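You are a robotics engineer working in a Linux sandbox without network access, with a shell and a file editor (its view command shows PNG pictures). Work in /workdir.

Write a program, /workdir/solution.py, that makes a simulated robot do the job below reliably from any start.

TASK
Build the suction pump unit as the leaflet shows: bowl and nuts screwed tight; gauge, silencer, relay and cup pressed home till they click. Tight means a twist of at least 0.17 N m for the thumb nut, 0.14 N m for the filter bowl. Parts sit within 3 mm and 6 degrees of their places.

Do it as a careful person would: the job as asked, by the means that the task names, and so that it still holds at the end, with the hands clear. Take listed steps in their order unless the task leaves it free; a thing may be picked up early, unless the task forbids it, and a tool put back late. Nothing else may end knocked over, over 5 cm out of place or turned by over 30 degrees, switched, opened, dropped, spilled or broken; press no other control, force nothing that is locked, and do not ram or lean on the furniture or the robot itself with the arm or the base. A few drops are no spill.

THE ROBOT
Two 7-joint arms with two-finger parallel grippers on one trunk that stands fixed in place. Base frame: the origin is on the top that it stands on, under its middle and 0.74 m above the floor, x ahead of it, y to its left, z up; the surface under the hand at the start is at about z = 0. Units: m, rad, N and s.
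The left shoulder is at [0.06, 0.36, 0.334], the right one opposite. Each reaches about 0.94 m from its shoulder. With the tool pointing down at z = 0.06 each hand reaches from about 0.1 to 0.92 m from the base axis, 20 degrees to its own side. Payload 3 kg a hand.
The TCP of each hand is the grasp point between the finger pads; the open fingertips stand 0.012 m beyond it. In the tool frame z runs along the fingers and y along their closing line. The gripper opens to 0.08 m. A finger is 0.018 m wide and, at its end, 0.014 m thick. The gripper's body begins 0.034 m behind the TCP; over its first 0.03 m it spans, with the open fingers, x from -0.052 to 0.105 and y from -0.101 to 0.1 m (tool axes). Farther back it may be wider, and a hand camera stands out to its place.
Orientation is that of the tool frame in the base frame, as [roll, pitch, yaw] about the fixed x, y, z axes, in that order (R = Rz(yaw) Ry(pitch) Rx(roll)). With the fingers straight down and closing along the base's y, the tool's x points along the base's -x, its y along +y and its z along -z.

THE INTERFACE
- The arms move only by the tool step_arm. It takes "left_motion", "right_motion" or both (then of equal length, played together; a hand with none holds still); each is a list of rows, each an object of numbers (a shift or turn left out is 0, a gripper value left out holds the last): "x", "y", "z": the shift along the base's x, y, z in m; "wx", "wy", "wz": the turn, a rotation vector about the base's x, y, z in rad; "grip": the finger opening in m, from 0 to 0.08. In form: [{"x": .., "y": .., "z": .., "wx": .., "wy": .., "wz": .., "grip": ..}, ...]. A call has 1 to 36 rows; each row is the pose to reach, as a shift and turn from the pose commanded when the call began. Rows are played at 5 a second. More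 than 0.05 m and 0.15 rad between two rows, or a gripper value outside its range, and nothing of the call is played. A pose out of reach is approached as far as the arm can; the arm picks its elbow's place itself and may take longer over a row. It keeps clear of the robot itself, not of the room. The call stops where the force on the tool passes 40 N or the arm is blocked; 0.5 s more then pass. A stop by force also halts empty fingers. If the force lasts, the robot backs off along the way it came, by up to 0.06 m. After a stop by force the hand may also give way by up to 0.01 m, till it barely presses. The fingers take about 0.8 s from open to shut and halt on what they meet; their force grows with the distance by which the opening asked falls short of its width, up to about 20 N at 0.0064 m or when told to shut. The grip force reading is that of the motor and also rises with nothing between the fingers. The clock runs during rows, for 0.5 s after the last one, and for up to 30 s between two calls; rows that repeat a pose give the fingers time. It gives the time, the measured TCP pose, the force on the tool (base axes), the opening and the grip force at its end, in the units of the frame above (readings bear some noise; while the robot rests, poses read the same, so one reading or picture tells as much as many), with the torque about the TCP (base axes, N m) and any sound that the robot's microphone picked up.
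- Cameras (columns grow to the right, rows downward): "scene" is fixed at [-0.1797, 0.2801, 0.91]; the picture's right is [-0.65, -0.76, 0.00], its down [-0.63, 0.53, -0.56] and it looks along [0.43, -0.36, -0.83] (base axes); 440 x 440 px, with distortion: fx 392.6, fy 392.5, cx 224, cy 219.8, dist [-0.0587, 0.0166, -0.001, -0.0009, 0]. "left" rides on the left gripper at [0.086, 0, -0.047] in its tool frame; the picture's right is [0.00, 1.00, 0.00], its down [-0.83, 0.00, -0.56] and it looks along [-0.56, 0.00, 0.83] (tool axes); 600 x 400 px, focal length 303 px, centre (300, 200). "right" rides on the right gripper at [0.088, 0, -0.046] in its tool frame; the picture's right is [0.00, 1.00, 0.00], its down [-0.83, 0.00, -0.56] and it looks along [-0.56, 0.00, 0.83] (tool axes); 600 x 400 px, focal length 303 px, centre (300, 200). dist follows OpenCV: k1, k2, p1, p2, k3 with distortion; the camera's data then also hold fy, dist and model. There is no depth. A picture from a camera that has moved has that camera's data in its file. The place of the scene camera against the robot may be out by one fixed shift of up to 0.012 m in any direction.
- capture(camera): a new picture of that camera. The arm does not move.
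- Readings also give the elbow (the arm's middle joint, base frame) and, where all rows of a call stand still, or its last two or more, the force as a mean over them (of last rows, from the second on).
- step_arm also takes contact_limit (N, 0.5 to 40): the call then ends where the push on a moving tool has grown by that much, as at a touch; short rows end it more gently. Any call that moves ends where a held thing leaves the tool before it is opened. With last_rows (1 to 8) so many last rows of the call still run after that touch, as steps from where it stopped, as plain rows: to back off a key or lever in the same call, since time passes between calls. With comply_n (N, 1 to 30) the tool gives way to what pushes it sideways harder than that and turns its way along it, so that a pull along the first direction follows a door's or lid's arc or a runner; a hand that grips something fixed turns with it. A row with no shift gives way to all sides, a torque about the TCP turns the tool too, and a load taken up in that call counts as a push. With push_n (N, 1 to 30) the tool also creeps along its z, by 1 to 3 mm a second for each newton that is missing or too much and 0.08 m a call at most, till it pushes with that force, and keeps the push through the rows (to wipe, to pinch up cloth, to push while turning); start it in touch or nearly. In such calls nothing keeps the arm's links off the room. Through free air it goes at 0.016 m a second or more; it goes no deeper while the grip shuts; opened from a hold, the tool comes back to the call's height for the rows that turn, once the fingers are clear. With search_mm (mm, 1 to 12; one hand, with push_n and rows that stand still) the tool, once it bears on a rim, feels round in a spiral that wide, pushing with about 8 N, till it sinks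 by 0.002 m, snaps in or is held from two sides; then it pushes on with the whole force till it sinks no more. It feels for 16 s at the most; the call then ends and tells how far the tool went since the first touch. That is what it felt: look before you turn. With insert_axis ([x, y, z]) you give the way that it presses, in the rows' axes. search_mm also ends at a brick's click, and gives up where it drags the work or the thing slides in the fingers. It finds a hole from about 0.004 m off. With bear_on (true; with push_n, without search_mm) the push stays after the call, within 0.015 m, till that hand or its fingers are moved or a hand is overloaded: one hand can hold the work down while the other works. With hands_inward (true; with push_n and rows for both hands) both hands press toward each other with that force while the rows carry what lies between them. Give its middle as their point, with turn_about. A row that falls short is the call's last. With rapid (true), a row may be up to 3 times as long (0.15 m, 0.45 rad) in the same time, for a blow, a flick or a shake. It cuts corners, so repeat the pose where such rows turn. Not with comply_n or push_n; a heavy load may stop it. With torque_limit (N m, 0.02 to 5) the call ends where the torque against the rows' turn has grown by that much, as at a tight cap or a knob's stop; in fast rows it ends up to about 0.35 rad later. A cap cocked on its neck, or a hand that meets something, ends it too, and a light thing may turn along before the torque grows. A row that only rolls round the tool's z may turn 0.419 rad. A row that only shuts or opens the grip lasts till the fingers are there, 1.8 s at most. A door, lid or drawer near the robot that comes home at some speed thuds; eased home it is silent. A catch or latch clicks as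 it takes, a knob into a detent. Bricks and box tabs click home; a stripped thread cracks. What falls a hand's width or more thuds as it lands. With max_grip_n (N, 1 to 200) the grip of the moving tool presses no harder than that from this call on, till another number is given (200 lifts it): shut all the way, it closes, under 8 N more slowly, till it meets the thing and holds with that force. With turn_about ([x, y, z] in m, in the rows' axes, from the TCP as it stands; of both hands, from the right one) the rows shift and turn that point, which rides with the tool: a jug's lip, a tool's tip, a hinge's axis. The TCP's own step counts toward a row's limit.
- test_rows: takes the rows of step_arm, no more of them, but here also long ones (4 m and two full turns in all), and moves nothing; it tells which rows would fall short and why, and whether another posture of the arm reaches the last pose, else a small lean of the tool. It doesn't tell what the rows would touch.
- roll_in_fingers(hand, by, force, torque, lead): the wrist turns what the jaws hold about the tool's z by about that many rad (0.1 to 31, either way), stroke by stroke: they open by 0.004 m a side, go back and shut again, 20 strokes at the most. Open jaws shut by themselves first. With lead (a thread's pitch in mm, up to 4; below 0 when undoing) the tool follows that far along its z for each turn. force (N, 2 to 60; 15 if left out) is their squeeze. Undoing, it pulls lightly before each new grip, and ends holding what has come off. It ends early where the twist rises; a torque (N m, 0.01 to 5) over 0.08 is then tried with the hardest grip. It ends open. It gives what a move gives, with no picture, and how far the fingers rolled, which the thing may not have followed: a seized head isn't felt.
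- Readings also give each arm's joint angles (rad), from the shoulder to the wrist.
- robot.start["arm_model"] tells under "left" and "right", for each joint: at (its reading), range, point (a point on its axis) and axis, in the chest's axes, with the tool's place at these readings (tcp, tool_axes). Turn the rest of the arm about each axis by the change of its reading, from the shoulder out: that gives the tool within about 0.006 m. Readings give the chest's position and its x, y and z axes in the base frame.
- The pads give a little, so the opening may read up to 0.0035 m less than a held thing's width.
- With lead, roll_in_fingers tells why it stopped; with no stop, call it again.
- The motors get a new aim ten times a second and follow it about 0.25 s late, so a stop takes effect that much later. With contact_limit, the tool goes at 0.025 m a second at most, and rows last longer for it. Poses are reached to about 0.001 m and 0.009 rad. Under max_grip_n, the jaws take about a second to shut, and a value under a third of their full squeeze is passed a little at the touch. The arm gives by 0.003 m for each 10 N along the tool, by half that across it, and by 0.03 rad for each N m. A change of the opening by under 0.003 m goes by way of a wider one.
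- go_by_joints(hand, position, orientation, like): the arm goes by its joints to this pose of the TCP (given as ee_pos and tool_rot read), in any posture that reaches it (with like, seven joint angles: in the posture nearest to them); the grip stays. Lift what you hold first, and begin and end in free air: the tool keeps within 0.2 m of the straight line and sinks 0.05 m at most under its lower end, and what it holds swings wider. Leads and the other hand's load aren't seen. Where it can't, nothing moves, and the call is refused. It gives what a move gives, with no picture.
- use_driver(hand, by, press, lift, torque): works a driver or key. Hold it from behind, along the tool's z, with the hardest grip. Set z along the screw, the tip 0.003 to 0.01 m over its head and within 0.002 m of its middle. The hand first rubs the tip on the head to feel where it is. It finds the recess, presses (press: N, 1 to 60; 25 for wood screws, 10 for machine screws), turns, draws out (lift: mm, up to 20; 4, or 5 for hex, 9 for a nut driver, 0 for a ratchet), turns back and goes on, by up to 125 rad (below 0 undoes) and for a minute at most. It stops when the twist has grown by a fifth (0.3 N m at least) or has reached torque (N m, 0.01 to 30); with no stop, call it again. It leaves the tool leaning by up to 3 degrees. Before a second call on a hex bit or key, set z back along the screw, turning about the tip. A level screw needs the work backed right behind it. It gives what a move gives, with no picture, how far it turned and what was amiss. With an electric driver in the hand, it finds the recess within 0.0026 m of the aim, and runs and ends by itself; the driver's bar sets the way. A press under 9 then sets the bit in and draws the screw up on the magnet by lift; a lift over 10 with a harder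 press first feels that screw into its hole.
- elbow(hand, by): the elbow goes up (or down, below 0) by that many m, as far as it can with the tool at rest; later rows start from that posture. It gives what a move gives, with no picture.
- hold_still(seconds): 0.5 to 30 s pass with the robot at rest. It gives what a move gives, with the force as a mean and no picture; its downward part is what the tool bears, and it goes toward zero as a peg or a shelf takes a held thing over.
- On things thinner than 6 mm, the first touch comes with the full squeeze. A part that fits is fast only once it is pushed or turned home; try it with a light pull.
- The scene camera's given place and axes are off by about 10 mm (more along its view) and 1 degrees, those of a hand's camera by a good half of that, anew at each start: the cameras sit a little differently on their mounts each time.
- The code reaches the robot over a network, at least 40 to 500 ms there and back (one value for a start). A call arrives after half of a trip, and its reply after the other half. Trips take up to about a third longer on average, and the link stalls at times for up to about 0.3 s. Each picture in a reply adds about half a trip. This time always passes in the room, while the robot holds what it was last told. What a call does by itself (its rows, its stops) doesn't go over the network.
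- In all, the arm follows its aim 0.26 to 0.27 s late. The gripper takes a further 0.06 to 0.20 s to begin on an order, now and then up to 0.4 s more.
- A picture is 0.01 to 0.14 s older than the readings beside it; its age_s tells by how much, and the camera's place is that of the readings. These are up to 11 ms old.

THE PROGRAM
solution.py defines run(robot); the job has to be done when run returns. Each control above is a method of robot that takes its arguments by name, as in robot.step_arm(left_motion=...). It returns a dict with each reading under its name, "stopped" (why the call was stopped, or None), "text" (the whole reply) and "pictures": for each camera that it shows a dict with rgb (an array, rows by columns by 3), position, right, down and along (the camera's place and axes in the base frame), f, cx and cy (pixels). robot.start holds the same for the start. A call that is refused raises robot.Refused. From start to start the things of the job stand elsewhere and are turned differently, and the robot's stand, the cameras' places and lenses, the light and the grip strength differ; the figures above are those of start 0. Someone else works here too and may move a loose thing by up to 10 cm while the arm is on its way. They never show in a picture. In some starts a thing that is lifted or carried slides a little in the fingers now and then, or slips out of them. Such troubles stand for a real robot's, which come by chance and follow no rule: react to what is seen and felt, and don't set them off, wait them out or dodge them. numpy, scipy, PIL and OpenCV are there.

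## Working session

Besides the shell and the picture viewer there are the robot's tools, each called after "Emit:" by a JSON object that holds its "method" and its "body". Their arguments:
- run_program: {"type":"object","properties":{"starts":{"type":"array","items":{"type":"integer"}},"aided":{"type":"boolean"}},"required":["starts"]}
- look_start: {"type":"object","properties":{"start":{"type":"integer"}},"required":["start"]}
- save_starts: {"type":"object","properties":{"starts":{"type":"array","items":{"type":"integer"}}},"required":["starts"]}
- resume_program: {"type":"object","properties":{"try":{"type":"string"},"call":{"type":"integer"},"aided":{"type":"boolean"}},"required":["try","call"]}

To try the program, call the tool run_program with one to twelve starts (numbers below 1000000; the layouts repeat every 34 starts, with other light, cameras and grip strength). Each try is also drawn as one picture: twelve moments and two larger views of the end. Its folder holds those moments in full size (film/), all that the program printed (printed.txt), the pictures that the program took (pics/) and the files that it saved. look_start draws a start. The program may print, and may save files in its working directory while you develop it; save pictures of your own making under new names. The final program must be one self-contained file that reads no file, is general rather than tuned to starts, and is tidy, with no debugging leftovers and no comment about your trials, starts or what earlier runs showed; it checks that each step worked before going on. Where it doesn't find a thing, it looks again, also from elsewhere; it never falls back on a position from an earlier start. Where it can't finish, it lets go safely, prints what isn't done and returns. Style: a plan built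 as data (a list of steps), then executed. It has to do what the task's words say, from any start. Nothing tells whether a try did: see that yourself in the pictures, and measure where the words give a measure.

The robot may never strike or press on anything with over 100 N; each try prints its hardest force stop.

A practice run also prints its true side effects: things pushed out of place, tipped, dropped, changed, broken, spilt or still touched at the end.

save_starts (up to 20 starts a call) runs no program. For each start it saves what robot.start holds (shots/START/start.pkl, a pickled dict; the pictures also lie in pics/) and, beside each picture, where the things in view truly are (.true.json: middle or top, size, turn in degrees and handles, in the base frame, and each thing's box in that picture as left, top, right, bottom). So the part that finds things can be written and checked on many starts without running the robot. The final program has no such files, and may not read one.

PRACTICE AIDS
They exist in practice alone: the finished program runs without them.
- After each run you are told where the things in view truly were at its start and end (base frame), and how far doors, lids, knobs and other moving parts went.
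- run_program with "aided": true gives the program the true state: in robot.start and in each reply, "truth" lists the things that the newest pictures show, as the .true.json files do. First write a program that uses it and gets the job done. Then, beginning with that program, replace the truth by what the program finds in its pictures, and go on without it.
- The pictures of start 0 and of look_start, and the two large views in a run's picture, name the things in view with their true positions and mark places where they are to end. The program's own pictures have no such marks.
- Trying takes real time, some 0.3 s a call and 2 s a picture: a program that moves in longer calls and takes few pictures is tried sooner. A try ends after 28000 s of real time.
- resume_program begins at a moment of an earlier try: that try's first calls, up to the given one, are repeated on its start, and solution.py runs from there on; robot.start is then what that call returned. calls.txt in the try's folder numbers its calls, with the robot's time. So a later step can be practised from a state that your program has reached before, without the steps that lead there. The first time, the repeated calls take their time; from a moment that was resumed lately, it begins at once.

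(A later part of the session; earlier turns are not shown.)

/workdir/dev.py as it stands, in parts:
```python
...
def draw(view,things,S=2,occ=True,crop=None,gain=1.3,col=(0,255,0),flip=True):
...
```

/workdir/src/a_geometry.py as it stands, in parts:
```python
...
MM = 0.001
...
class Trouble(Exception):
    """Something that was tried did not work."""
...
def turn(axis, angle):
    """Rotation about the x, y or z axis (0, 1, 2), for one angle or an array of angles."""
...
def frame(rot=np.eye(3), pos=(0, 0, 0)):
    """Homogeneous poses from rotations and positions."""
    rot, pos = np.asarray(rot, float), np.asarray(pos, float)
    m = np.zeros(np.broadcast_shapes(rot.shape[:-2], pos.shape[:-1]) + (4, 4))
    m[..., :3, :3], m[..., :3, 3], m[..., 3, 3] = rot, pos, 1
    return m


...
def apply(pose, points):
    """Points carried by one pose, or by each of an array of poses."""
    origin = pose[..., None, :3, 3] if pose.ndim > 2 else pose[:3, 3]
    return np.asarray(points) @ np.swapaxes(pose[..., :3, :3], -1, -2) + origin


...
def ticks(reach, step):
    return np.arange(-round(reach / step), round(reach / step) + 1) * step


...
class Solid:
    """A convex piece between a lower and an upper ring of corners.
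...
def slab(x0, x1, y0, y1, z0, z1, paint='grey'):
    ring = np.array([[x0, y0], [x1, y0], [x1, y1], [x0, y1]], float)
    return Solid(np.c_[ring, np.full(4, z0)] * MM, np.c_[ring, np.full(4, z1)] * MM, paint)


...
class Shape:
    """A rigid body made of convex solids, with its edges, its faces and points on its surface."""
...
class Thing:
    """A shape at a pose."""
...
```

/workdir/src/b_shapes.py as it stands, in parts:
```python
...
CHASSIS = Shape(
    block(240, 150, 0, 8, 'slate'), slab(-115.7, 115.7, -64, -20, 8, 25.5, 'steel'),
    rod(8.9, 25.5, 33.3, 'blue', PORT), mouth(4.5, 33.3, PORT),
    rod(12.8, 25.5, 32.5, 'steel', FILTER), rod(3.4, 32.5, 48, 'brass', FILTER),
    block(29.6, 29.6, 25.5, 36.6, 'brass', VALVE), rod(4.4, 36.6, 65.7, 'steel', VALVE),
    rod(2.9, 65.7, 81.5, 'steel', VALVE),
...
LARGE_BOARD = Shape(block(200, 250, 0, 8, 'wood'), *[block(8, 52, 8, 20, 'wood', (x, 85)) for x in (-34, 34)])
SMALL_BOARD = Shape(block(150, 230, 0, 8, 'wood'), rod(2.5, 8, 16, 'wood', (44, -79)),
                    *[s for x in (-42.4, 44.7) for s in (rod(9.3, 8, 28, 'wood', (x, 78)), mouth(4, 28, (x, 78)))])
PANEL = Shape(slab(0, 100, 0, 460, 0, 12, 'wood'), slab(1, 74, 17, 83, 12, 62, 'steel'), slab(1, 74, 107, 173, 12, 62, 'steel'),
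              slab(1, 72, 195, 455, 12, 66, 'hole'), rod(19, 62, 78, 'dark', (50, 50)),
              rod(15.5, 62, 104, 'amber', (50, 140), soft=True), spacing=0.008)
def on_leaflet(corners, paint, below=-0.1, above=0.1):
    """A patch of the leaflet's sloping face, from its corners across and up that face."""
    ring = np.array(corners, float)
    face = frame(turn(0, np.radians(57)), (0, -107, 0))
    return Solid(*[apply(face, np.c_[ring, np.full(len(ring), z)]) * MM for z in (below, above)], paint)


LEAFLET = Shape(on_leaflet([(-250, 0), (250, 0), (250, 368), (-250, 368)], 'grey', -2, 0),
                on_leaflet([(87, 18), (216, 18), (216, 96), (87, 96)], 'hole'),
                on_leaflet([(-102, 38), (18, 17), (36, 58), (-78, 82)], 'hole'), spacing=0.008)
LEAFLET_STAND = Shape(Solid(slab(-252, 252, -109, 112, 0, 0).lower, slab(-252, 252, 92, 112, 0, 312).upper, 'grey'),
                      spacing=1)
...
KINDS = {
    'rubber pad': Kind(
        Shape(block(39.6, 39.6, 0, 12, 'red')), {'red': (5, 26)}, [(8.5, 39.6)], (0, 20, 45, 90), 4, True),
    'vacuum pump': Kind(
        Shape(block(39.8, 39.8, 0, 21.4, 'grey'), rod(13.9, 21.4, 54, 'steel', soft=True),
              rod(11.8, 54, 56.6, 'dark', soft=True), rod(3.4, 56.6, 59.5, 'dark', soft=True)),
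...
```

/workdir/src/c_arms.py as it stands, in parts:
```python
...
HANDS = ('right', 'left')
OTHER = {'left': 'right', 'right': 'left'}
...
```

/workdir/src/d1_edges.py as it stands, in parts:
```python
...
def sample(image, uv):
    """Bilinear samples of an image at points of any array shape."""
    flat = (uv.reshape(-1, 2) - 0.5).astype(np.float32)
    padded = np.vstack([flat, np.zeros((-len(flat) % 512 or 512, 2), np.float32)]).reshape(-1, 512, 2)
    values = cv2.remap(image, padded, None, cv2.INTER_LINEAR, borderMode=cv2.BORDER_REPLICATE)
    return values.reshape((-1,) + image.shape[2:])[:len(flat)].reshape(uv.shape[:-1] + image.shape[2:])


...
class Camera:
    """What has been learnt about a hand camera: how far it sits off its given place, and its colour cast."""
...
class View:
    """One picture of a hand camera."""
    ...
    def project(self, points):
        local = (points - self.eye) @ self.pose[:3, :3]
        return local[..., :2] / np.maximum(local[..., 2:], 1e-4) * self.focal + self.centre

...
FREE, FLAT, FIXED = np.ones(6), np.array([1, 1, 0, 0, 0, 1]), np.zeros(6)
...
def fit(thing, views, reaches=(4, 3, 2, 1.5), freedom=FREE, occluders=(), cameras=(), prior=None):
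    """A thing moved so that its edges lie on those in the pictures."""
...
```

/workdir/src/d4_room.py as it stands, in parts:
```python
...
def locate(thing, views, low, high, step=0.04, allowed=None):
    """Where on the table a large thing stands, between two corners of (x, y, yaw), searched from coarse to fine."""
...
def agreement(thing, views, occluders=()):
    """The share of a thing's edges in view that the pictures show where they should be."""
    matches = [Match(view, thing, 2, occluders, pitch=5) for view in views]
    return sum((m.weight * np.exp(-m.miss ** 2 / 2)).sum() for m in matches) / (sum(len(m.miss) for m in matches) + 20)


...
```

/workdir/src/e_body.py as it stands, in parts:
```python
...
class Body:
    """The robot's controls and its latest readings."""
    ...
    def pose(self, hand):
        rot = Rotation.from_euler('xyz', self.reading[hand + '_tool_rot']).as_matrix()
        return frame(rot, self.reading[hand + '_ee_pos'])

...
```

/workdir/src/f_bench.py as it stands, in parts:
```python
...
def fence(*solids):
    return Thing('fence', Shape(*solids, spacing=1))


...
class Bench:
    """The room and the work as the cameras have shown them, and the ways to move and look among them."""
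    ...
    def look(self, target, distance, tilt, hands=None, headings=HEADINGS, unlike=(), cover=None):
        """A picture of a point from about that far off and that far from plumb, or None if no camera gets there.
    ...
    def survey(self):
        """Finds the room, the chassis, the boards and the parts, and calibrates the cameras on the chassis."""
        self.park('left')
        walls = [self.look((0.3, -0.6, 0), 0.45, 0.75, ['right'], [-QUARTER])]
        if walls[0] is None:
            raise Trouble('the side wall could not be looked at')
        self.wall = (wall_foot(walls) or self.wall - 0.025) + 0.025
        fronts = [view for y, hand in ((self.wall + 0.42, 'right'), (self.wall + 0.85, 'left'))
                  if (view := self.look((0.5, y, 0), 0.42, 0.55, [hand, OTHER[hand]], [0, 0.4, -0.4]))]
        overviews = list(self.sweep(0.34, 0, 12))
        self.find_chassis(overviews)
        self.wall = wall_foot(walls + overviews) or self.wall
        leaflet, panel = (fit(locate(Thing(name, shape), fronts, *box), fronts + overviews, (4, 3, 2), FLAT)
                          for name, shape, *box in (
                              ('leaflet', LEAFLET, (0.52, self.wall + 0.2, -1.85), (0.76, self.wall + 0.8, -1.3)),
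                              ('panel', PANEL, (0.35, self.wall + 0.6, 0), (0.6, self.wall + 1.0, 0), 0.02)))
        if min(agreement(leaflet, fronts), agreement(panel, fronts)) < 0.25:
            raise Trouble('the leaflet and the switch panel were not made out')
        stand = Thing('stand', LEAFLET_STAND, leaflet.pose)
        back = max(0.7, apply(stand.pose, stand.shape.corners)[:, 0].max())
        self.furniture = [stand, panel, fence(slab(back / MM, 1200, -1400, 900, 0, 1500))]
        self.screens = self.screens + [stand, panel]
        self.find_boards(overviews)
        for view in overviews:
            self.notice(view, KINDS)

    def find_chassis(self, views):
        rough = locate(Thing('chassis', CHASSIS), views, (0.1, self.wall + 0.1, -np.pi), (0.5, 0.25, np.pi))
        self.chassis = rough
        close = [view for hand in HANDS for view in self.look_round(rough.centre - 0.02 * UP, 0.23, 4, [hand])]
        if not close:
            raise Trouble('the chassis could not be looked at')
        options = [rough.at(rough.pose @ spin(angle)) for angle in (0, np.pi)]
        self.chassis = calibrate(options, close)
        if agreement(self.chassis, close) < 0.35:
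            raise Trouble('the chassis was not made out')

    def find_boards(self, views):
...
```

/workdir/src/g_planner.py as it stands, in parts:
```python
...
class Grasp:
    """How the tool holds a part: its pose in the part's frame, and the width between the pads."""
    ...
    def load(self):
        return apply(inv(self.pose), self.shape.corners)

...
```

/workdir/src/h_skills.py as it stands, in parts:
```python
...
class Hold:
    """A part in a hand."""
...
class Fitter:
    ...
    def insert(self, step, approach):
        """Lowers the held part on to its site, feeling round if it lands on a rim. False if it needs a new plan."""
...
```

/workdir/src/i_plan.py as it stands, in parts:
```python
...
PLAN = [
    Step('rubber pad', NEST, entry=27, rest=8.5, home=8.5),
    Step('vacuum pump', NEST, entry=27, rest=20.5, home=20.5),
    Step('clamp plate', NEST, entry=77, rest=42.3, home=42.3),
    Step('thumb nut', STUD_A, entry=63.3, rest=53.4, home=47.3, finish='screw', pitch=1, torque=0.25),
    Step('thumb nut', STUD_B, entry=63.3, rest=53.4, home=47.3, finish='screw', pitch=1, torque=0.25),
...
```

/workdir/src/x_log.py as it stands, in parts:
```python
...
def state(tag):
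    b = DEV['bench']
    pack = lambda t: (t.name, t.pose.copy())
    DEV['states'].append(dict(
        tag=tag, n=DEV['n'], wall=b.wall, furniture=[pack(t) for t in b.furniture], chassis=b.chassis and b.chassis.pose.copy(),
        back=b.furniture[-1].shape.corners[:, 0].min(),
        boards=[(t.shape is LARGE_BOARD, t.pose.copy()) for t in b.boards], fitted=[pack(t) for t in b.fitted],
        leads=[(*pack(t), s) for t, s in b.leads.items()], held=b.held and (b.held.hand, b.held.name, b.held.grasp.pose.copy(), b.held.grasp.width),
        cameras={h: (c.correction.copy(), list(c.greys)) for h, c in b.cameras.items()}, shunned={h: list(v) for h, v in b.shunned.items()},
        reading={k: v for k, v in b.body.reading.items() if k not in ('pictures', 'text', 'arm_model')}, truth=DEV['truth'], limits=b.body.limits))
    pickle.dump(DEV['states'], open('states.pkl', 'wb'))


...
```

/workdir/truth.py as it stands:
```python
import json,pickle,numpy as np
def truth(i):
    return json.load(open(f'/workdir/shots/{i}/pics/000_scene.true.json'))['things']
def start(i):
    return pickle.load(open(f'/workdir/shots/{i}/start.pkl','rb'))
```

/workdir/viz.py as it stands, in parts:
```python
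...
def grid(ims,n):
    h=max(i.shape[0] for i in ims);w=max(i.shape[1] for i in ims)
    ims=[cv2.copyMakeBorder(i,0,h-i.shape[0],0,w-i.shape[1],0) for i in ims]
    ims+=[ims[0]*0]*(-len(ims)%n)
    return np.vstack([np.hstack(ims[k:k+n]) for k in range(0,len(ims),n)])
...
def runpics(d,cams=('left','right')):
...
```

```bash
cd /workdir; grep -v '   \. ' runs/016_start12/log.txt | cut -c1-190 | sed 's/ (0, 0.4.*=/ =/' | head -75; grep -h -E 'REFUSED|!!|missing|WALL' runs/016*/log.txt | cut -c1-250
```

```text
  0    0   1  survey 
  4    7   1   look (0.3, -0.6, 0) 0.45 0.75 (right) (-1.571) = view#4
  4    7   1   wall_foot (view#4) = -0.645
  6    9   1   look (0.5, -0.2, 0) 0.42 0.55 (right, left) = view#6
  9   14   1   look (0.5, 0.23, 0) 0.42 0.55 (left, right) = view#9
 12   18   1   look [ 0.23  -0.125  0.02 ] 0.34 0 = view#12
 14   20   1   look [ 0.405 -0.425  0.02 ] 0.34 0 = view#14
 17   24   1   look [0.405 0.175 0.02 ] 0.34 0 = view#17
 20   28   1   look [ 0.08  -0.525  0.02 ] 0.34 0 = view#20
 22   31   1   look [ 0.13  -0.475  0.02 ] 0.34 0 = view#22
 26   37   1   look [-0.02   0.075  0.02 ] 0.34 0 = view#26
 30   43   1   look [ 0.455 -0.2    0.02 ] 0.34 0 = view#30
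 32   46   1   look [-0.02 -0.25  0.02] 0.34 0 = view#32
 32   46   1   find_chassis (view#12, view#14, view#17, view#20)
 34   50   3    look [ 0.268 -0.233  0.021] 0.23 0.58 (right) = view#34
 36   53   3    look [ 0.268 -0.233  0.021] 0.23 0.58 (right) = view#36
 38   56   4    look [ 0.268 -0.233  0.021] 0.23 0.58 (right) = view#38
 40   58   4    look [ 0.268 -0.233  0.021] 0.23 0.58 (right) = view#40
 44   68   4    look [ 0.268 -0.233  0.021] 0.23 0.58 (left) = view#44
 46   73   4    look [ 0.268 -0.233  0.021] 0.23 0.58 (left) = view#46
 50   81   4    look [ 0.268 -0.233  0.021] 0.23 0.58 (left) = view#50
 53   89   4    look [ 0.268 -0.233  0.021] 0.23 0.58 (left) = view#53
 53   89   6   wall_foot (view#4, view#12, view#14, view#17) = -0.637
 53   89  16  WALL -0.637 <chassis [263 -230 41] t0 y-91 err[0.2 -0.8 -0.3]> <stand [609 -242 156] t0 y-90> <panel [475 404 52] t0 y-0> <board [285 -446 14] t0 y-90> <board [294 30 10] t0 y-
 53   89  16    lead 0.90 <clamp plate [380 29 23] t0 y90 err[-0.1 -1.5 -0.4]>
 53   89  16    lead 0.89 <filter element [191 -457 19] t2 y1 err[-0.2 -0.5 -3.9]>
 53   89  16    lead 0.78 <valve coil [427 -506 19] t1 y-7 err[-1.8 4.0 3.9]>
 53   89  16    lead 0.77 <relay [373 173 20] t1 y36 err[-0.1 -1.1 3.8]>
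 53   89  16    lead 0.77 <suction cup [310 -572 20] t25 y90 err[1.4 -4.5 5.8]>
 53   89  16    lead 0.74 <rubber pad [284 131 17] t20 y32 err[0.3 -2.2 2.5]>
 53   89  16    lead 0.70 <vacuum pump [167 189 33] t0 y7 err[0.4 -2.8 3.4]>
 53   89  16    lead 0.68 <thumb nut [185 43 12] t21 y-62 err[-1.0 3.4 -2.7]>
 53   89  16    lead 0.67 <thumb nut [377 -156 12] t18 y-74 err[-2.3 2.0 5.4]>
 53   89  16    lead 0.67 <filter bowl [107 -110 28] t1 y2 err[-2.1 0.5 3.8]>
 53   89  16    lead 0.64 <bronze silencer [407 -408 26] t0 y0 err[-0.0 -0.8 4.0]>
 53   89  16    lead 0.51 <thumb nut [6 -94 12] t21 y-145 err[2.2 -1.0 5.2]>
 53   89  16    lead 0.37 <vacuum gauge [333 -405 24] t1 y-0 err[1.1 -2.1 -4.6]>
 53   89  16    missing [] spare 48
 53   89  16  find rubber pad
 53   89  16   examine <rubber pad [284 131 17] t20 y32 err[0.3 -2.2 2.5]>
 55  105  16    look [0.284 0.131 0.017] 0.16 0.58 None = view#55
 57  108  16    look [0.284 0.131 0.017] 0.16 0.58 None = view#57
 57  108  17    study vacuum pump = (0.1684, <vacuum pump [177 160 27] t90 y13 err[9.7 -32.4 -3.0]>)
 57  108  17    study rubber pad = (0.8247, <rubber pad [284 132 14] t16 y124 err[-0.2 -0.9 -0.2]>)
 57  108  17    study vacuum pump = (0.1797, <vacuum pump [189 188 28] t111 y170 err[21.8 -4.1 -2.3]>)
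 57  108  18    study vacuum pump = (0.1212, <vacuum pump [337 158 25] t110 y-163 err[169.8 -34.5 -5.1]>)
 57  108  18    study relay = (0.7293, <relay [373 174 16] t0 y125 err[-0.2 -0.2 -0.2]>)
 57  108  18   = (<rubber pad [284 132 14] t16 y124 err[-0.2 -0.9 -0.2]>)
 57  108  18  = <rubber pad [284 132 14] t16 y124 err[-0.2 -0.9 -0.2]>
 57  108  18  FOUND <rubber pad [284 132 14] t16 y124 err[-0.2 -0.9 -0.2]> 0.9746614514828088
 57  108  18  find vacuum pump
 57  108  18   examine <vacuum pump [167 189 33] t0 y7 err[0.4 -2.8 3.4]>
 59  112  18    look [0.167 0.189 0.033] 0.16 0.58 None = view#59
 61  116  18    look [0.167 0.189 0.033] 0.16 0.58 None = view#61
 61  116  19    study vacuum pump = (0.6904, <vacuum pump [166 191 31] t0 y96 err[-0.6 -1.0 0.6]>)
 61  116  19    study valve coil = (0.1543, <valve coil [171 198 30] t15 y-44 err[-258.0 708.2 14.9]>)
 61  116  19    study valve coil = (0.2376, <valve coil [164 190 37] t4 y-5 err[-264.6 699.9 21.6]>)
 61  116  20    study filter element = (0.121, <filter element [183 197 9] t90 y-177 err[-8.4 653.9 -14.3]>)
 61  116  20    study filter element = (0.0865, <filter element [217 235 10] t81 y54 err[26.0 691.7 -12.6]>)
 61  116  20    study valve coil = (0.3149, <valve coil [166 191 39] t1 y-1 err[-262.9 700.7 24.1]>)
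 61  116  20   = (<vacuum pump [166 191 31] t0 y96 err[-0.6 -1.0 0.6]>)
 61  116  20  = <vacuum pump [166 191 31] t0 y96 err[-0.6 -1.0 0.6]>
 61  116  20  FOUND <vacuum pump [166 191 31] t0 y96 err[-0.6 -1.0 0.6]> 0.8404009709185021
 61  116  20  find clamp plate
 61  116  20   examine <clamp plate [380 29 23] t0 y90 err[-0.1 -1.5 -0.4]>
 66  128  20    look [0.38  0.029 0.023] 0.16 0.58 None = view#66
 68  132  20    look [0.38  0.029 0.023] 0.16 0.58 None = view#68
 68  132  21    study clamp plate = (0.7943, <clamp plate [381 29 22] t1 y90 err[0.6 -1.0 -1.0]>)
 68  132  21   = (<clamp plate [381 29 22] t1 y90 err[0.6 -1.0 -1.0]>)
 68  132  21  = <clamp plate [381 29 22] t1 y90 err[0.6 -1.0 -1.0]>
 68  132  21  FOUND <clamp plate [381 29 22] t1 y90 err[0.6 -1.0 -1.0]> 0.9443171211379033
 68  132  21  find thumb nut
 68  132  21   examine <thumb nut [185 43 12] t21 y-62 err[-1.0 3.4 -2.7]>
 70  135  21    look [0.185 0.043 0.012] 0.16 0.58 None = view#70
 73  140  21    look [0.185 0.043 0.012] 0.16 0.58 None = view#73
 27   46   2   !! travel right ([-2.209 -0.921 -0.497 -2.732 -0.157  1.389 -0.398], [-2.202 -0.697 -0.899 -2.622  0.025  1.374  0.202], [-2.514 -0.526 -0.608 -2.618  0.136  1.355  0.002], [-1.963 -1.057 -0.69  -2.721 -0.267  1.339 -0.198]) the right 
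 48   91   6  !! survey  the leaflet and the switch panel were not made out
 53   89  16  WALL -0.637 <chassis [263 -230 41] t0 y-91 err[0.2 -0.8 -0.3]> <stand [609 -242 156] t0 y-90> <panel [475 404 52] t0 y-0> <board [285 -446 14] t0 y-90> <board [294 30 10] t0 y-90>
 53   89  16    missing [] spare 48
 91  174  29    !! travel right ([ 1.978 -0.259  0.167 -2.826 -0.154  2.2    1.202], [ 1.398 -0.355  0.802 -2.827  0.101  2.205  1.002], [ 1.118 -0.523  1.134 -2.816  0.354  2.159  0.802], [ 0.972 -0.746  1.323 -2.793  0.602  2.051  0.602]) the right
 93  178  29    REFUSED go_by_joints was refused: it found no way there; nothing moved [-0.   -0.4  -0.    1.49  0.    1.95 -0.  ]
 25   44   2   !! travel right ([-2.464 -0.576 -0.745 -2.604  0.029  1.319  0.002], [-2.208 -0.762 -0.978 -2.603 -0.072  1.314  0.202], [-2.206 -1.022 -0.587 -2.742 -0.258  1.313 -0.398], [-1.985 -1.172 -0.746 -2.727 -0.351  1.241 -0.198]) the right 
 43   85  12  WALL -0.540 <chassis [318 -122 41] t0 y-88 err[-0.4 -0.2 -0.2]> <stand [633 -100 156] t0 y-98> <panel [523 506 52] t0 y1> <board [351 -350 14] t0 y-94> <board [343 130 10] t0 y-89>
 43   85  12    missing [] spare 30
 25   44   2   !! travel right ([-2.467 -0.573 -0.737 -2.606  0.035  1.321  0.002], [-2.208 -0.758 -0.974 -2.605 -0.067  1.317  0.202], [-2.206 -1.016 -0.582 -2.742 -0.253  1.317 -0.398], [-1.984 -1.165 -0.743 -2.727 -0.346  1.246 -0.198]) the right 
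 43   83  12  WALL -0.540 <chassis [308 -115 41] t0 y-96 err[-1.0 0.4 -0.2]> <stand [621 -221 156] t0 y-90> <panel [522 508 52] t0 y0> <board [334 -345 14] t0 y-90> <board [343 130 10] t0 y-90>
 43   83  12    missing [] spare 29
 26   46   2   !! travel right ([-2.209 -0.943 -0.517 -2.735 -0.179  1.373 -0.398], [-2.204 -0.711 -0.917 -2.619  0.003  1.361  0.202], [-2.503 -0.537 -0.64  -2.616  0.112  1.348  0.002], [-1.969 -1.082 -0.703 -2.724 -0.286  1.318 -0.198]) the right 
 46   96  12  WALL -0.590 <chassis [310 -170 41] t0 y-89 err[0.0 -0.4 -0.3]> <stand [619 -147 156] t0 y-83> <panel [523 457 52] t0 y1> <board [243 -404 14] t0 y-97> <board [361 74 10] t0 y-90>
 46   96  12    missing [] spare 25
 51  104  13  WALL -0.688 <chassis [302 -263 41] t0 y-96 err[1.1 -1.1 -0.2]> <stand [631 -349 156] t0 y-88> <panel [528 354 52] t0 y-0> <board [334 -495 14] t0 y-90> <board [347 -20 10] t0 y90>
 51  104  13    missing [] spare 38
```

```bash
cd /workdir; cat >> dev.py <<'E'
def states(d): return load(f'/workdir/runs/{d}/states.pkl')
def restore(s):
    class R: start=dict(s['reading'],arm_model=TR.start(0)['arm_model'])
    b=Bench(Body(R),[x.part for x in PLAN]);b.wall=s['wall']
    F=dict(s['furniture'])
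    if 'stand' in F:
        st,pn=Thing('stand',LEAFLET_STAND,F['stand']),Thing('panel',PANEL,F['panel'])
        b.furniture=[st,pn,fence(slab(s['back']/MM,1200,-1400,900,0,1500))];b.screens+=[st,pn]
    if s['chassis'] is not None: b.chassis=Thing('chassis',CHASSIS,s['chassis'])
    b.boards=[Thing('board',LARGE_BOARD if big else SMALL_BOARD,p) for big,p in s['boards']]
    b.fitted=[Thing(n,KINDS[n].shape,p) for n,p in s['fitted']]
    b.leads={Thing(n,KINDS[n].shape,p):sc for n,p,sc in s['leads']}
    if s['held']: h,n,p,w=s['held'];b.held=Hold(h,n,Grasp(KINDS[n].shape,p,w))
    for h,(c,g) in s['cameras'].items(): b.cameras[h].correction,b.cameras[h].greys=c,list(g)
    b.shunned=s['shunned'];return b
def runviews(d,b=None,opening=.08,only=None):
    C=b.cameras if b else {h:Camera(h) for h in HANDS};V={}
    for p in runpics(d):
        if p['n'] and (only is None or p['n'] in only): V[p['n']]=View(p,C[p['cam']],opening)
    return V
E
ls runs/016_start10/pics | head -12 | tr '\n' ' '; head -12 runs/016_start10/calls.txt | cut -c1-150; grep look runs/016_start10/log.txt | head -4;cat > t32.py <<'E'
from dev import *
ims=[]
for d,wall in (('016_start10',-.59),('016_start6',-.59)):
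    V=list(runviews(d).values());fronts=V[1:3]
    for name, shape, *box in (('leaflet', LEAFLET, (0.52, wall + 0.2, -1.85), (0.76, wall + 0.8, -1.3)),('panel', PANEL, (0.35, wall + 0.6, 0), (0.6, wall + 1.0, 0), 0.02)):
        t0=locate(Thing(name, shape), fronts, *box);t=fit(t0, V[1:10], (4, 3, 2), FLAT);print(d,name,t0.pose[:2,3],t.pose[:2,3],np.degrees(np.arctan2(t.pose[1,0],t.pose[0,0])),agreement(t,fronts))
        if name=='leaflet': L=t
    ims+=[draw(v,[L,t],S=1) for v in fronts]
cv2.imwrite('pics/a.png',grid(ims,2))
E
python3 t32.py
```

```text
000_left.json 000_left.png 000_right.json 000_right.png 000_scene.json 000_scene.png 006_right.json 006_right.png 009_right.json 009_right.png 012_left.json 012_left.png 1 1.3 s go_by_joints
2 3.5 s go_by_joints
3 5.8 s go_by_joints
4 9.5 s go_by_joints
5 9.8 s capture
6 12.1 s go_by_joints
7 12.4 s capture
8 14.9 s go_by_joints
9 17.2 s go_by_joints
10 17.5 s capture
11 20.1 s go_by_joints
12 22.0 s go_by_joints
  5   10   1   look (0.3, -0.6, 0) 0.45 0.75 (right) (-1.571) = view#5
  7   12   1   look (0.5, -0.139, 0) 0.42 0.55 (right, left) (0, 0.4, -0.4) = view#7
 10   17   1   look (0.5, 0.291, 0) 0.42 0.55 (left, right) (0, 0.4, -0.4) = view#10
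 13   22   1   look [ 0.23  -0.114  0.02 ] 0.34 0 = view#13
016_start10 leaflet [ 0.598 -0.035] [ 0.598 -0.035] -83.76111167226667 0.22194174521713472
016_start10 panel [0.48  0.225] [0.478 0.225] -0.4928253320586807 0.6481964501416595
016_start6 leaflet [ 0.625 -0.133] [ 0.626 -0.133] -88.64197660984908 0.4353911005470051
016_start6 panel [0.475 0.223] [0.476 0.223] 0.31633217738969993 0.5199345920587796
```

View /workdir/pics/a.png

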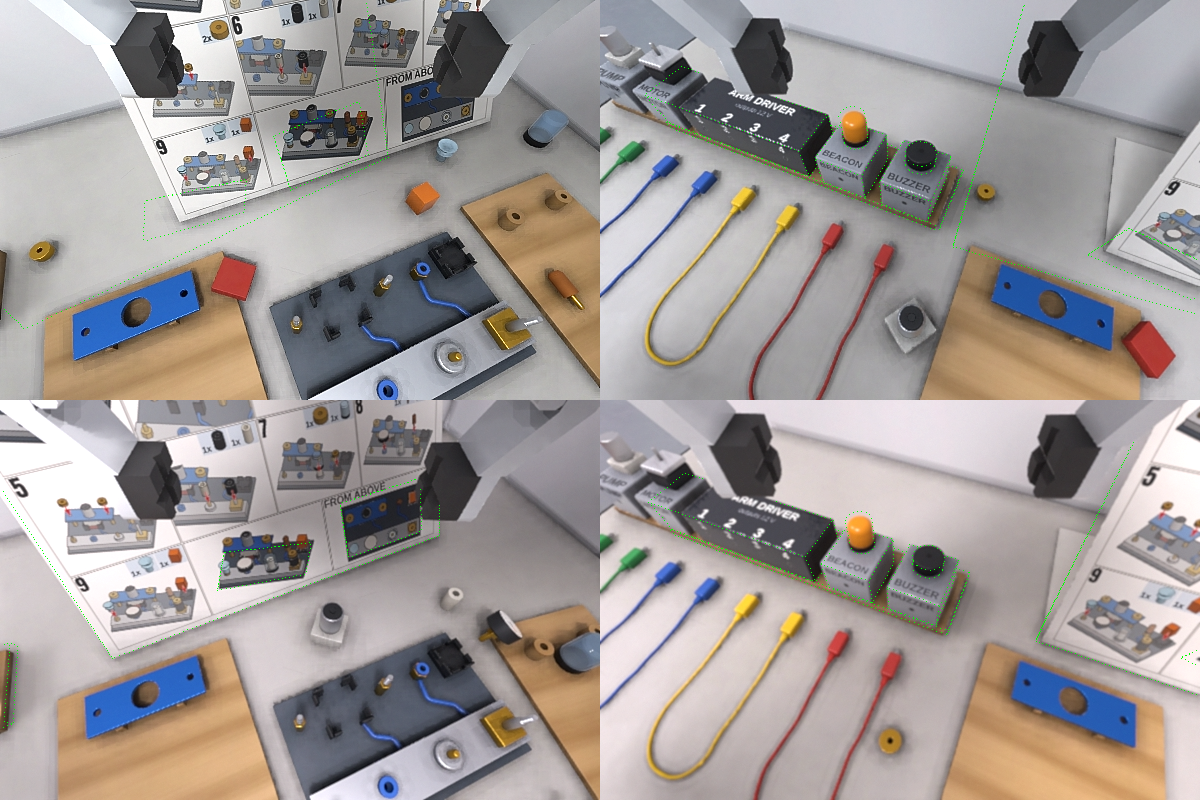

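```bash
cd /workdir; cat > t33.py <<'E'
from dev import *
ims=[]
face=frame(turn(0,np.radians(57)),(0,-.107,0))
for i,cam in ((0,'scene'),(2,'scene')):
    import viz
    p=TR.start(i)['pictures']['scene'];p={k:np.array(v) if isinstance(v,list) else v for k,v in p.items()}
b=restore(states('016_start2')[0]);V=list(runviews('016_start2',b).values())
for d in ('016_start2','016_start7'):
    b=restore(states(d)[0]);V=list(runviews(d,b).values());L=fit(Thing('leaflet',LEAFLET,b.furniture[0].pose),V[1:3],(4,3,2),FLAT)
    u,v=np.meshgrid(np.arange(-270,270,.75),np.arange(380,-20,-.75));X=apply(L.pose@face,np.stack([u,v,0*u],-1)*MM)
    im=sample(V[1].rgb[...,::-1].copy(),V[1].project(X)).copy()
    for x in range(-250,251,50): cv2.putText(im,str(x),(int((x+270)/.75)-8,528),0,.35,(0,0,255));cv2.line(im,(int((x+270)/.75),505),(int((x+270)/.75),518),(0,0,255))
    for y in range(0,381,50): cv2.putText(im,'%d -'%y,(0,int((380-y)/.75)+4),0,.35,(0,0,255))
    ims.append(im)
cv2.imwrite('pics/a.png',grid(ims,2))
E
python3 t33.py
```

```text
(no output)
```

View /workdir/pics/a.png

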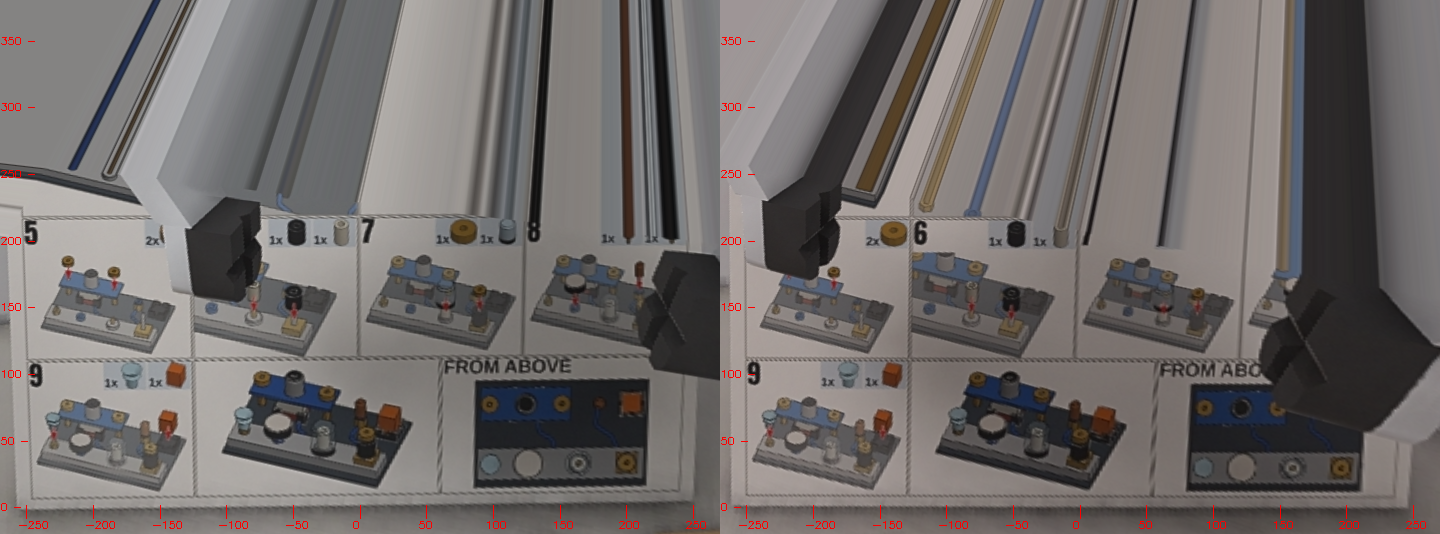

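```bash
cd /workdir; python3 - <<'E'
p='src/b_shapes.py';s=open(p).read()
a=s.index("LEAFLET = Shape(");b=s.index("LEAFLET_STAND =")
s=s[:a]+'''def printed(u0, u1, v0, v1, paint='any', *heights):
    return on_leaflet([(u0, v0), (u1, v0), (u1, v1), (u0, v1)], paint, *heights)


LEAFLET = Shape(printed(-256, 256, 0, 368, 'grey', -2, 0), printed(86, 215, 46, 94, 'hole'), printed(86, 215, 15, 45),
                on_leaflet([(-102, 38), (18, 15), (36, 58), (-78, 82)], 'hole'),
                *[printed(-249, 249, v - 0.8, v + 0.8) for v in (8, 111, 217)],
                *[printed(u - 0.8, u + 0.8, *v) for u, *v in (
                    (-249, 8, 320), (-125, 8, 320), (0, 111, 320), (61, 8, 111), (124, 111, 320), (249, 8, 320))],
                spacing=0.008)
'''+s[b:]
s=s.replace("Solid(slab(-252, 252, -109, 112, 0, 0).lower, slab(-252, 252, 92, 112, 0, 312).upper","Solid(slab(-258, 258, -109, 112, 0, 0).lower, slab(-258, 258, 92, 112, 0, 312).upper")
open(p,'w').write(s)
E
cat > t32.py <<'E'
from dev import *
ims=[]
for i,wall in ((10,-.59),(6,-.59),(2,-.54),(4,-.54),(7,-.69),(12,-.637)):
    d='016_start%d'%i;b=restore(states(d)[0]) if i!=10 else None
    V=list(runviews(d,b).values());fronts=V[1:3];t0=time.time()
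    opts=[fit(locate(Thing('leaflet', LEAFLET), fronts, (0.52, y, -1.85), (0.76, y+.08, -1.3)),fronts,(5,4,3,2),FLAT) for y in wall+np.arange(.2,.8,.12)]
    L=max(opts,key=lambda t:agreement(t,fronts));T=[t for t in TR.truth(i) if t['name']=='leaflet'][0]
    print(i,np.array([agreement(t,fronts) for t in opts]),L.pose[:2,3]-T['centre'][:2],np.degrees(np.arctan2(L.pose[1,0],L.pose[0,0]))-T['yaw'],T['size'],T['centre'][1]-wall,time.time()-t0)
E
python3 t32.py; python3 - <<'E'
import sys;sys.path.insert(0,'/workdir')
import truth as TR,numpy as np
for i in range(34):
    T={t['name']:t for t in TR.truth(i)}
    if 'leaflet' in T and 'clamp plate' in T: print(i,np.round([T['leaflet']['centre'][0],T['leaflet']['centre'][1]-T['clamp plate']['centre'][1]+.67],2).tolist(),T['leaflet']['yaw'],end='; ')
E
```

```text
10 [0.325 0.59  0.212 0.188 0.17  0.105] [-0.005 -0.013] -1.0955506504717505 [0.5, 0.218, 0.309] 0.36 0.9353392124176025
6 [0.19  0.292 0.445 0.317 0.271 0.2  ] [ 0.002 -0.004] -0.4194016531422733 [0.5, 0.218, 0.309] 0.45599999999999996 0.8407282829284668
2 [0.292 0.565 0.586 0.452 0.219 0.265] [ 0.004 -0.001] 0.5585709183503127 [0.5, 0.218, 0.309] 0.44300000000000006 0.9335830211639404
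4 [0.561 0.572 0.214 0.164 0.164 0.111] [ 0.002 -0.008] 0.9991331479034216 [0.5, 0.218, 0.309] 0.32600000000000007 0.8106577396392822
7 [0.436 0.468 0.212 0.212 0.148 0.146] [-0.004 -0.007] -0.5004293833915341 [0.5, 0.218, 0.309] 0.3509999999999999 0.9329631328582764
12 [0.218 0.565 0.448 0.371 0.193 0.159] [ 0.002 -0.006] 0.18113982373110105 [0.5, 0.218, 0.309] 0.401 0.8947608470916748
0 [0.6, 0.36] -88.0; 1 [0.64, 0.38] -84.0; 2 [0.63, 0.44] -97.0; 4 [0.62, 0.33] -90.0; 5 [0.64, 0.52] -84.0; 6 [0.63, 0.46] -88.0; 7 [0.63, 0.35] -88.0; 8 [0.64, 0.43] -94.0; 9 [0.63, 0.33] -93.0; 10 [0.64, 0.36] -91.0; 11 [0.64, 0.45] -92.0; 12 [0.6, 0.4] -91.0; 13 [0.63, 0.47] -90.0; 14 [0.65, 0.39] -88.0; 16 [0.62, 0.49] -84.0; 17 [0.62, 0.38] -92.0; 18 [0.65, 0.38] -88.0; 19 [0.6, 0.47] -89.0; 20 [0.6, 0.5] -94.0; 22 [0.63, 0.34] -94.0; 23 [0.65, 0.4] -91.0; 24 [0.64, 0.36] -86.0; 25 [0.62, 0.47] -92.0; 27 [0.64, 0.42] -87.0; 28 [0.64, 0.3] -93.0; 29 [0.63, 0.48] -90.0; 30 [0.65, 0.39] -89.0; 31 [0.63, 0.51] -92.0; 32 [0.64, 0.45] -89.0; 33 [0.64, 0.39] -91.0; 
```

```bash
cd /workdir; python3 - <<'E'
p='src/b_shapes.py';s=open(p).read()
s=s.replace("printed(-256, 256, 0, 368, 'grey', -2, 0), printed(86, 215, 46, 94, 'hole'), printed(86, 215, 15, 45)","printed(-250, 250, 0, 368, 'grey', -2, 0), printed(86, 212, 45, 92, 'hole'), printed(86, 212, 15, 44)")
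s=s.replace("[(-102, 38), (18, 15), (36, 58), (-78, 82)]","[(-98, 37), (19, 15), (37, 57), (-75, 80)]").replace("printed(-249, 249, v - 0.8, v + 0.8) for v in (8, 111, 217)","printed(-242, 242, v - 0.8, v + 0.8) for v in (8, 109, 211)")
s=s.replace("(-249, 8, 320), (-125, 8, 320), (0, 111, 320), (61, 8, 111), (124, 111, 320), (249, 8, 320)","(-242, 8, 312), (-121, 8, 312), (0, 109, 312), (60.5, 8, 109), (121, 109, 312), (242, 8, 312)")
s=s.replace("-258, 258","-254, 254")
open(p,'w').write(s)
p='src/f_bench.py';s=open(p).read()
a=s.index("        leaflet, panel = (fit(");b=s.index("        self.find_boards(overviews)")
s=s[:a]+"        self.find_furniture(fronts)\n"+s[b:]
s=s.replace('''    def find_chassis(self, views):''','''    def find_furniture(self, views):
        leaflet, panel = Thing('leaflet', LEAFLET), Thing('panel', PANEL)
        for distance in (0.5, 0.36, None):
            options = [[locate(leaflet, views, (0.54, y, -1.8), (0.72, y + 0.08, -1.35)) for y in self.wall + ticks(0.2, 0.1) + 0.4],
                       [locate(panel, views, (0.35, self.wall + 0.6, 0), (0.6, self.wall + 1.0, 0), 0.02)]]
            leaflet, panel = (max((fit(t, views, (5, 4, 3, 2), FLAT) for t in kind), key=lambda t: agreement(t, views))
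                              for kind in options)
            if min(agreement(leaflet, views), agreement(panel, views)) > 0.3:
                break
            if not distance:
                raise Trouble('the leaflet and the switch panel were not made out')
            views = self.front_views(distance) or views
        stand = Thing('stand', LEAFLET_STAND, leaflet.pose)
        back = max(0.7, apply(stand.pose, stand.shape.corners)[:, 0].max())
        self.furniture = [stand, panel, fence(slab(back / MM, 1200, -1400, 900, 0, 1500))]
        self.screens = self.screens + [stand, panel]

    def front_views(self, distance):
        return [view for y, hand in ((self.wall + 0.42, 'right'), (self.wall + 0.85, 'left'))
                if (view := self.look((0.5, y, 0), distance, 0.55, [hand, OTHER[hand]], [0, 0.4, -0.4]))]

    def find_chassis(self, views):''')
a=s.index("        fronts = [view for y");b=s.index("        overviews = list")
s=s[:a]+"        fronts = self.front_views(0.42)\n"+s[b:]
open(p,'w').write(s)
E
python3 t32.py; for i in 2 4 6 7 12; do echo == $i; grep FOUND runs/016_start$i/log.txt | sed 's/.*FOUND //; s/ 0\.\([0-9][0-9]\)[0-9]*$/ .\1/' | tr '\n' ' ' | sed 's/vacuum //g; s/thumb //g; s/filter //g; s/bronze //g;s/suction //g'; echo; tail -1 runs/016_start$i/log.txt; done; grep -B3 -A3 REFUSED runs/016*/log.txt | cut -c1-420
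```

```text
10 [0.194 0.496 0.254 0.161 0.211 0.17 ] [-0.003 -0.011] -1.008587714137775 [0.5, 0.218, 0.309] 0.36 0.9602179527282715
6 [0.203 0.294 0.445 0.34  0.22  0.22 ] [ 0.003 -0.002] -0.19312213471067707 [0.5, 0.218, 0.309] 0.45599999999999996 0.8314685821533203
2 [0.265 0.511 0.511 0.29  0.212 0.227] [ 0.004 -0.003] 0.5850328925033494 [0.5, 0.218, 0.309] 0.44300000000000006 0.9381999969482422
4 [0.458 0.499 0.192 0.183 0.158 0.143] [-0.    -0.004] 0.5081023188264879 [0.5, 0.218, 0.309] 0.32600000000000007 0.8217563629150391
7 [0.332 0.491 0.222 0.224 0.187 0.115] [ 0.001 -0.004] -0.28368547515712805 [0.5, 0.218, 0.309] 0.3509999999999999 0.9237663745880127
12 [0.23  0.471 0.321 0.322 0.293 0.163] [ 0.002 -0.003] -0.1901843354739725 [0.5, 0.218, 0.309] 0.401 0.9242734909057617
== 2
<rubber pad [319 285 6] t0 y122 err[-1.4 0.3 0.0]> 1.050265807923059 <pump [280 47 39] t1 y111 err[-0.6 -2.1 1.3]> .65 <clamp plate [429 130 23] t0 y-89 err[-1.3 -0.3 -0.3]> .89 <nut [132 112 7] t0 y-73 err[-1.3 -0.6 -0.5]> 1.0368170353693646 <nut [209 -6 6] t0 y-10 err[-0.5 -2.1 -0.5]> .70 <valve coil [124 -252 15] t0 y-170 err[-0.5 -0.9 -0.0]> 1.0820888505848196 <element [459 -197 15] t0 y-109 err[-0.0 -0.2 -0.0]> .58 <nut [268 125 14] t0 y-82 err[-1.0 -0.2 -0.5]> .87 <bowl [444 -61 24] t0 y-170 err[1.1 -0.9 -0.2]> .60 <silencer [212 -135 20] t0 y-6 err[-0.1 0.0 -1.8]> .60 <gauge [221 -397 20] t0 y2 err[1.0 -1.6 -0.5]> .62 <cup [425 -496 14] t0 y0 err[-0.9 -1.6 -0.0]> .86 <relay [169 -164 16] t0 y166 err[0.0 -0.7 -0.2]> .89 
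118  251  32  END
== 4
<rubber pad [139 18 6] t0 y109 err[-0.9 0.8 0.0]> 1.0606523116828992 <pump [116 238 32] t0 y106 err[-1.9 0.4 2.0]> .63 <clamp plate [429 130 26] t1 y90 err[-1.1 0.2 3.3]> .60 <nut [167 -126 6] t0 y42 err[-1.3 0.1 -0.5]> .63 <nut [464 37 14] t0 y-3 err[-1.0 0.1 -0.5]> .62 <valve coil [83 -193 15] t0 y-97 err[-1.3 0.6 -0.0]> 1.1180999293104228 <element [460 -16 15] t0 y-1 err[-1.1 0.2 0.0]> .90 <nut [167 -126 6] t0 y57 err[-1.2 -0.3 -0.5]> .68 <bowl [462 -85 24] t0 y5 err[-1.0 0.2 -0.2]> .85 <silencer [321 -288 16] t89 y-46 err[-0.9 0.4 0.4]> .75 <gauge [448 -317 28] t0 y-3 err[-1.0 0.0 -0.5]> .57 <cup [281 -484 14] t0 y92 err[-0.8 0.2 0.0]> .94 <relay [300 290 18] t1 y144 err[0.3 0.9 1.9]> .81 
111  235  32  END
== 6
<rubber pad [158 -70 8] t2 y15 err[1.1 0.6 1.7]> .83 <pump [448 -152 33] t1 y51 err[0.6 -1.3 3.2]> .61 <clamp plate [447 75 23] t1 y91 err[-0.5 -0.4 -0.2]> .85 <nut [265 95 14] t0 y-101 err[-0.7 -0.5 -0.5]> .77 <nut [334 241 6] t0 y-12 err[-0.3 -0.5 -0.5]> .98 <valve coil [97 -484 11] t89 y-40 err[-2.0 -2.3 -1.6]> .55 <element [421 -323 19] t0 y2 err[0.2 -1.2 3.5]> .81 <nut [209 228 6] t0 y-14 err[-0.9 -0.3 -0.5]> .98 <bowl [296 -409 34] t1 y-5 err[2.2 -1.5 2.0]> .68 <silencer [174 -268 22] t0 y-3 err[0.3 -0.3 0.0]> .86 <gauge [360 -341 19] t41 y-97 err[1.0 -1.1 0.7]> .44 <cup [111 -216 14] t0 y172 err[-0.0 -0.4 0.0]> .88 <relay [192 -175 18] t0 y29 err[0.9 0.4 2.3]> .70 
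112  251  31  END
== 7
<rubber pad [453 -208 6] t0 y97 err[0.7 -1.3 0.0]> .84 <pump [130 81 30] t0 y140 err[-0.1 -0.6 -0.3]> .98 <clamp plate [431 -20 22] t0 y90 err[0.8 -0.2 -1.2]> .89 <nut [192 140 6] t0 y70 err[0.3 -0.5 -0.5]> 1.044461215760833 <nut [292 136 6] t0 y-120 err[0.9 -0.7 -0.5]> .78 <valve coil [331 -616 14] t0 y4 err[1.4 0.1 -1.5]> .95 <element [181 -454 15] t0 y-16 err[1.3 -0.6 0.0]> .80 <nut [128 -205 6] t1 y107 err[1.0 -0.7 -1.4]> .92 <bowl [421 -560 32] t0 y-6 err[0.7 -0.9 -0.2]> .63 <silencer [255 -455 16] t90 y-170 err[1.6 -0.1 -0.5]> .57 <gauge [457 -448 20] t0 y7 err[1.0 0.0 -0.5]> .45 <cup [229 -636 14] t0 y-3 err[1.5 0.9 0.0]> .91 <relay [182 -240 16] t0 y164 err[0.7 0.6 -0.2]> .74 
121  274  33  END
== 12
<rubber pad [284 132 14] t16 y124 err[-0.2 -0.9 -0.2]> .97 <pump [166 191 31] t0 y96 err[-0.6 -1.0 0.6]> .84 <clamp plate [381 29 22] t1 y90 err[0.6 -1.0 -1.0]> .94 <nut [187 39 15] t3 y5 err[0.9 -1.1 -0.4]> .60 <nut [379 -159 6] t0 y166 err[0.2 -0.7 -0.5]> 1.0210297934605699 <valve coil [430 -511 15] t0 y-55 err[0.5 -0.7 0.0]> .96 <element [192 -458 23] t0 y11 err[0.5 -1.2 0.0]> .92 <nut [4 -94 7] t0 y72 err[-0.0 -1.2 -0.5]> .63 <bowl [110 -111 24] t0 y-1 err[0.6 -0.3 -0.2]> .79 <silencer [408 -408 22] t0 y1 err[0.6 -0.9 0.0]> .88 <gauge [333 -404 28] t0 y-16 err[0.6 -1.0 -0.5]> .50 <cup [310 -569 14] t0 y-7 err[0.8 -1.0 0.0]> .91 <relay [372 173 16] t0 y126 err[-0.7 -0.5 -0.2]> .94 
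129  246  39  END
runs/016_start12/log.txt- 88  168  28   examine <thumb nut [6 -94 12] t21 y-145 err[2.2 -1.0 5.2]>
runs/016_start12/log.txt- 91  174  28    look [ 0.006 -0.094  0.012] 0.16 0.58 None = view#91
runs/016_start12/log.txt- 91  174  29    !! travel right ([ 1.978 -0.259  0.167 -2.826 -0.154  2.2    1.202], [ 1.398 -0.355  0.802 -2.827  0.101  2.205  1.002], [ 1.118 -0.523  1.134 -2.816  0.354  2.159  0.802], [ 0.972 -0.746  1.323 -2.793  0.602  2.051  0.602]) the right arm found no way
runs/016_start12/log.txt: 93  178  29    REFUSED go_by_joints was refused: it found no way there; nothing moved [-0.   -0.4  -0.    1.49  0.    1.95 -0.  ]
runs/016_start12/log.txt- 97  185  29    look [ 0.006 -0.094  0.012] 0.16 0.58 None = view#97
runs/016_start12/log.txt- 97  185  30    study vacuum pump = (0.1042, <vacuum pump [122 -100 25] t110 y-90 err[-45.4 -292.2 -4.8]>)
runs/016_start12/log.txt- 97  185  30    study filter bowl = (0.4547, <filter bowl [109 -112 24] t0 y-1 err[-0.2 -0.5 -0.2]>)
```

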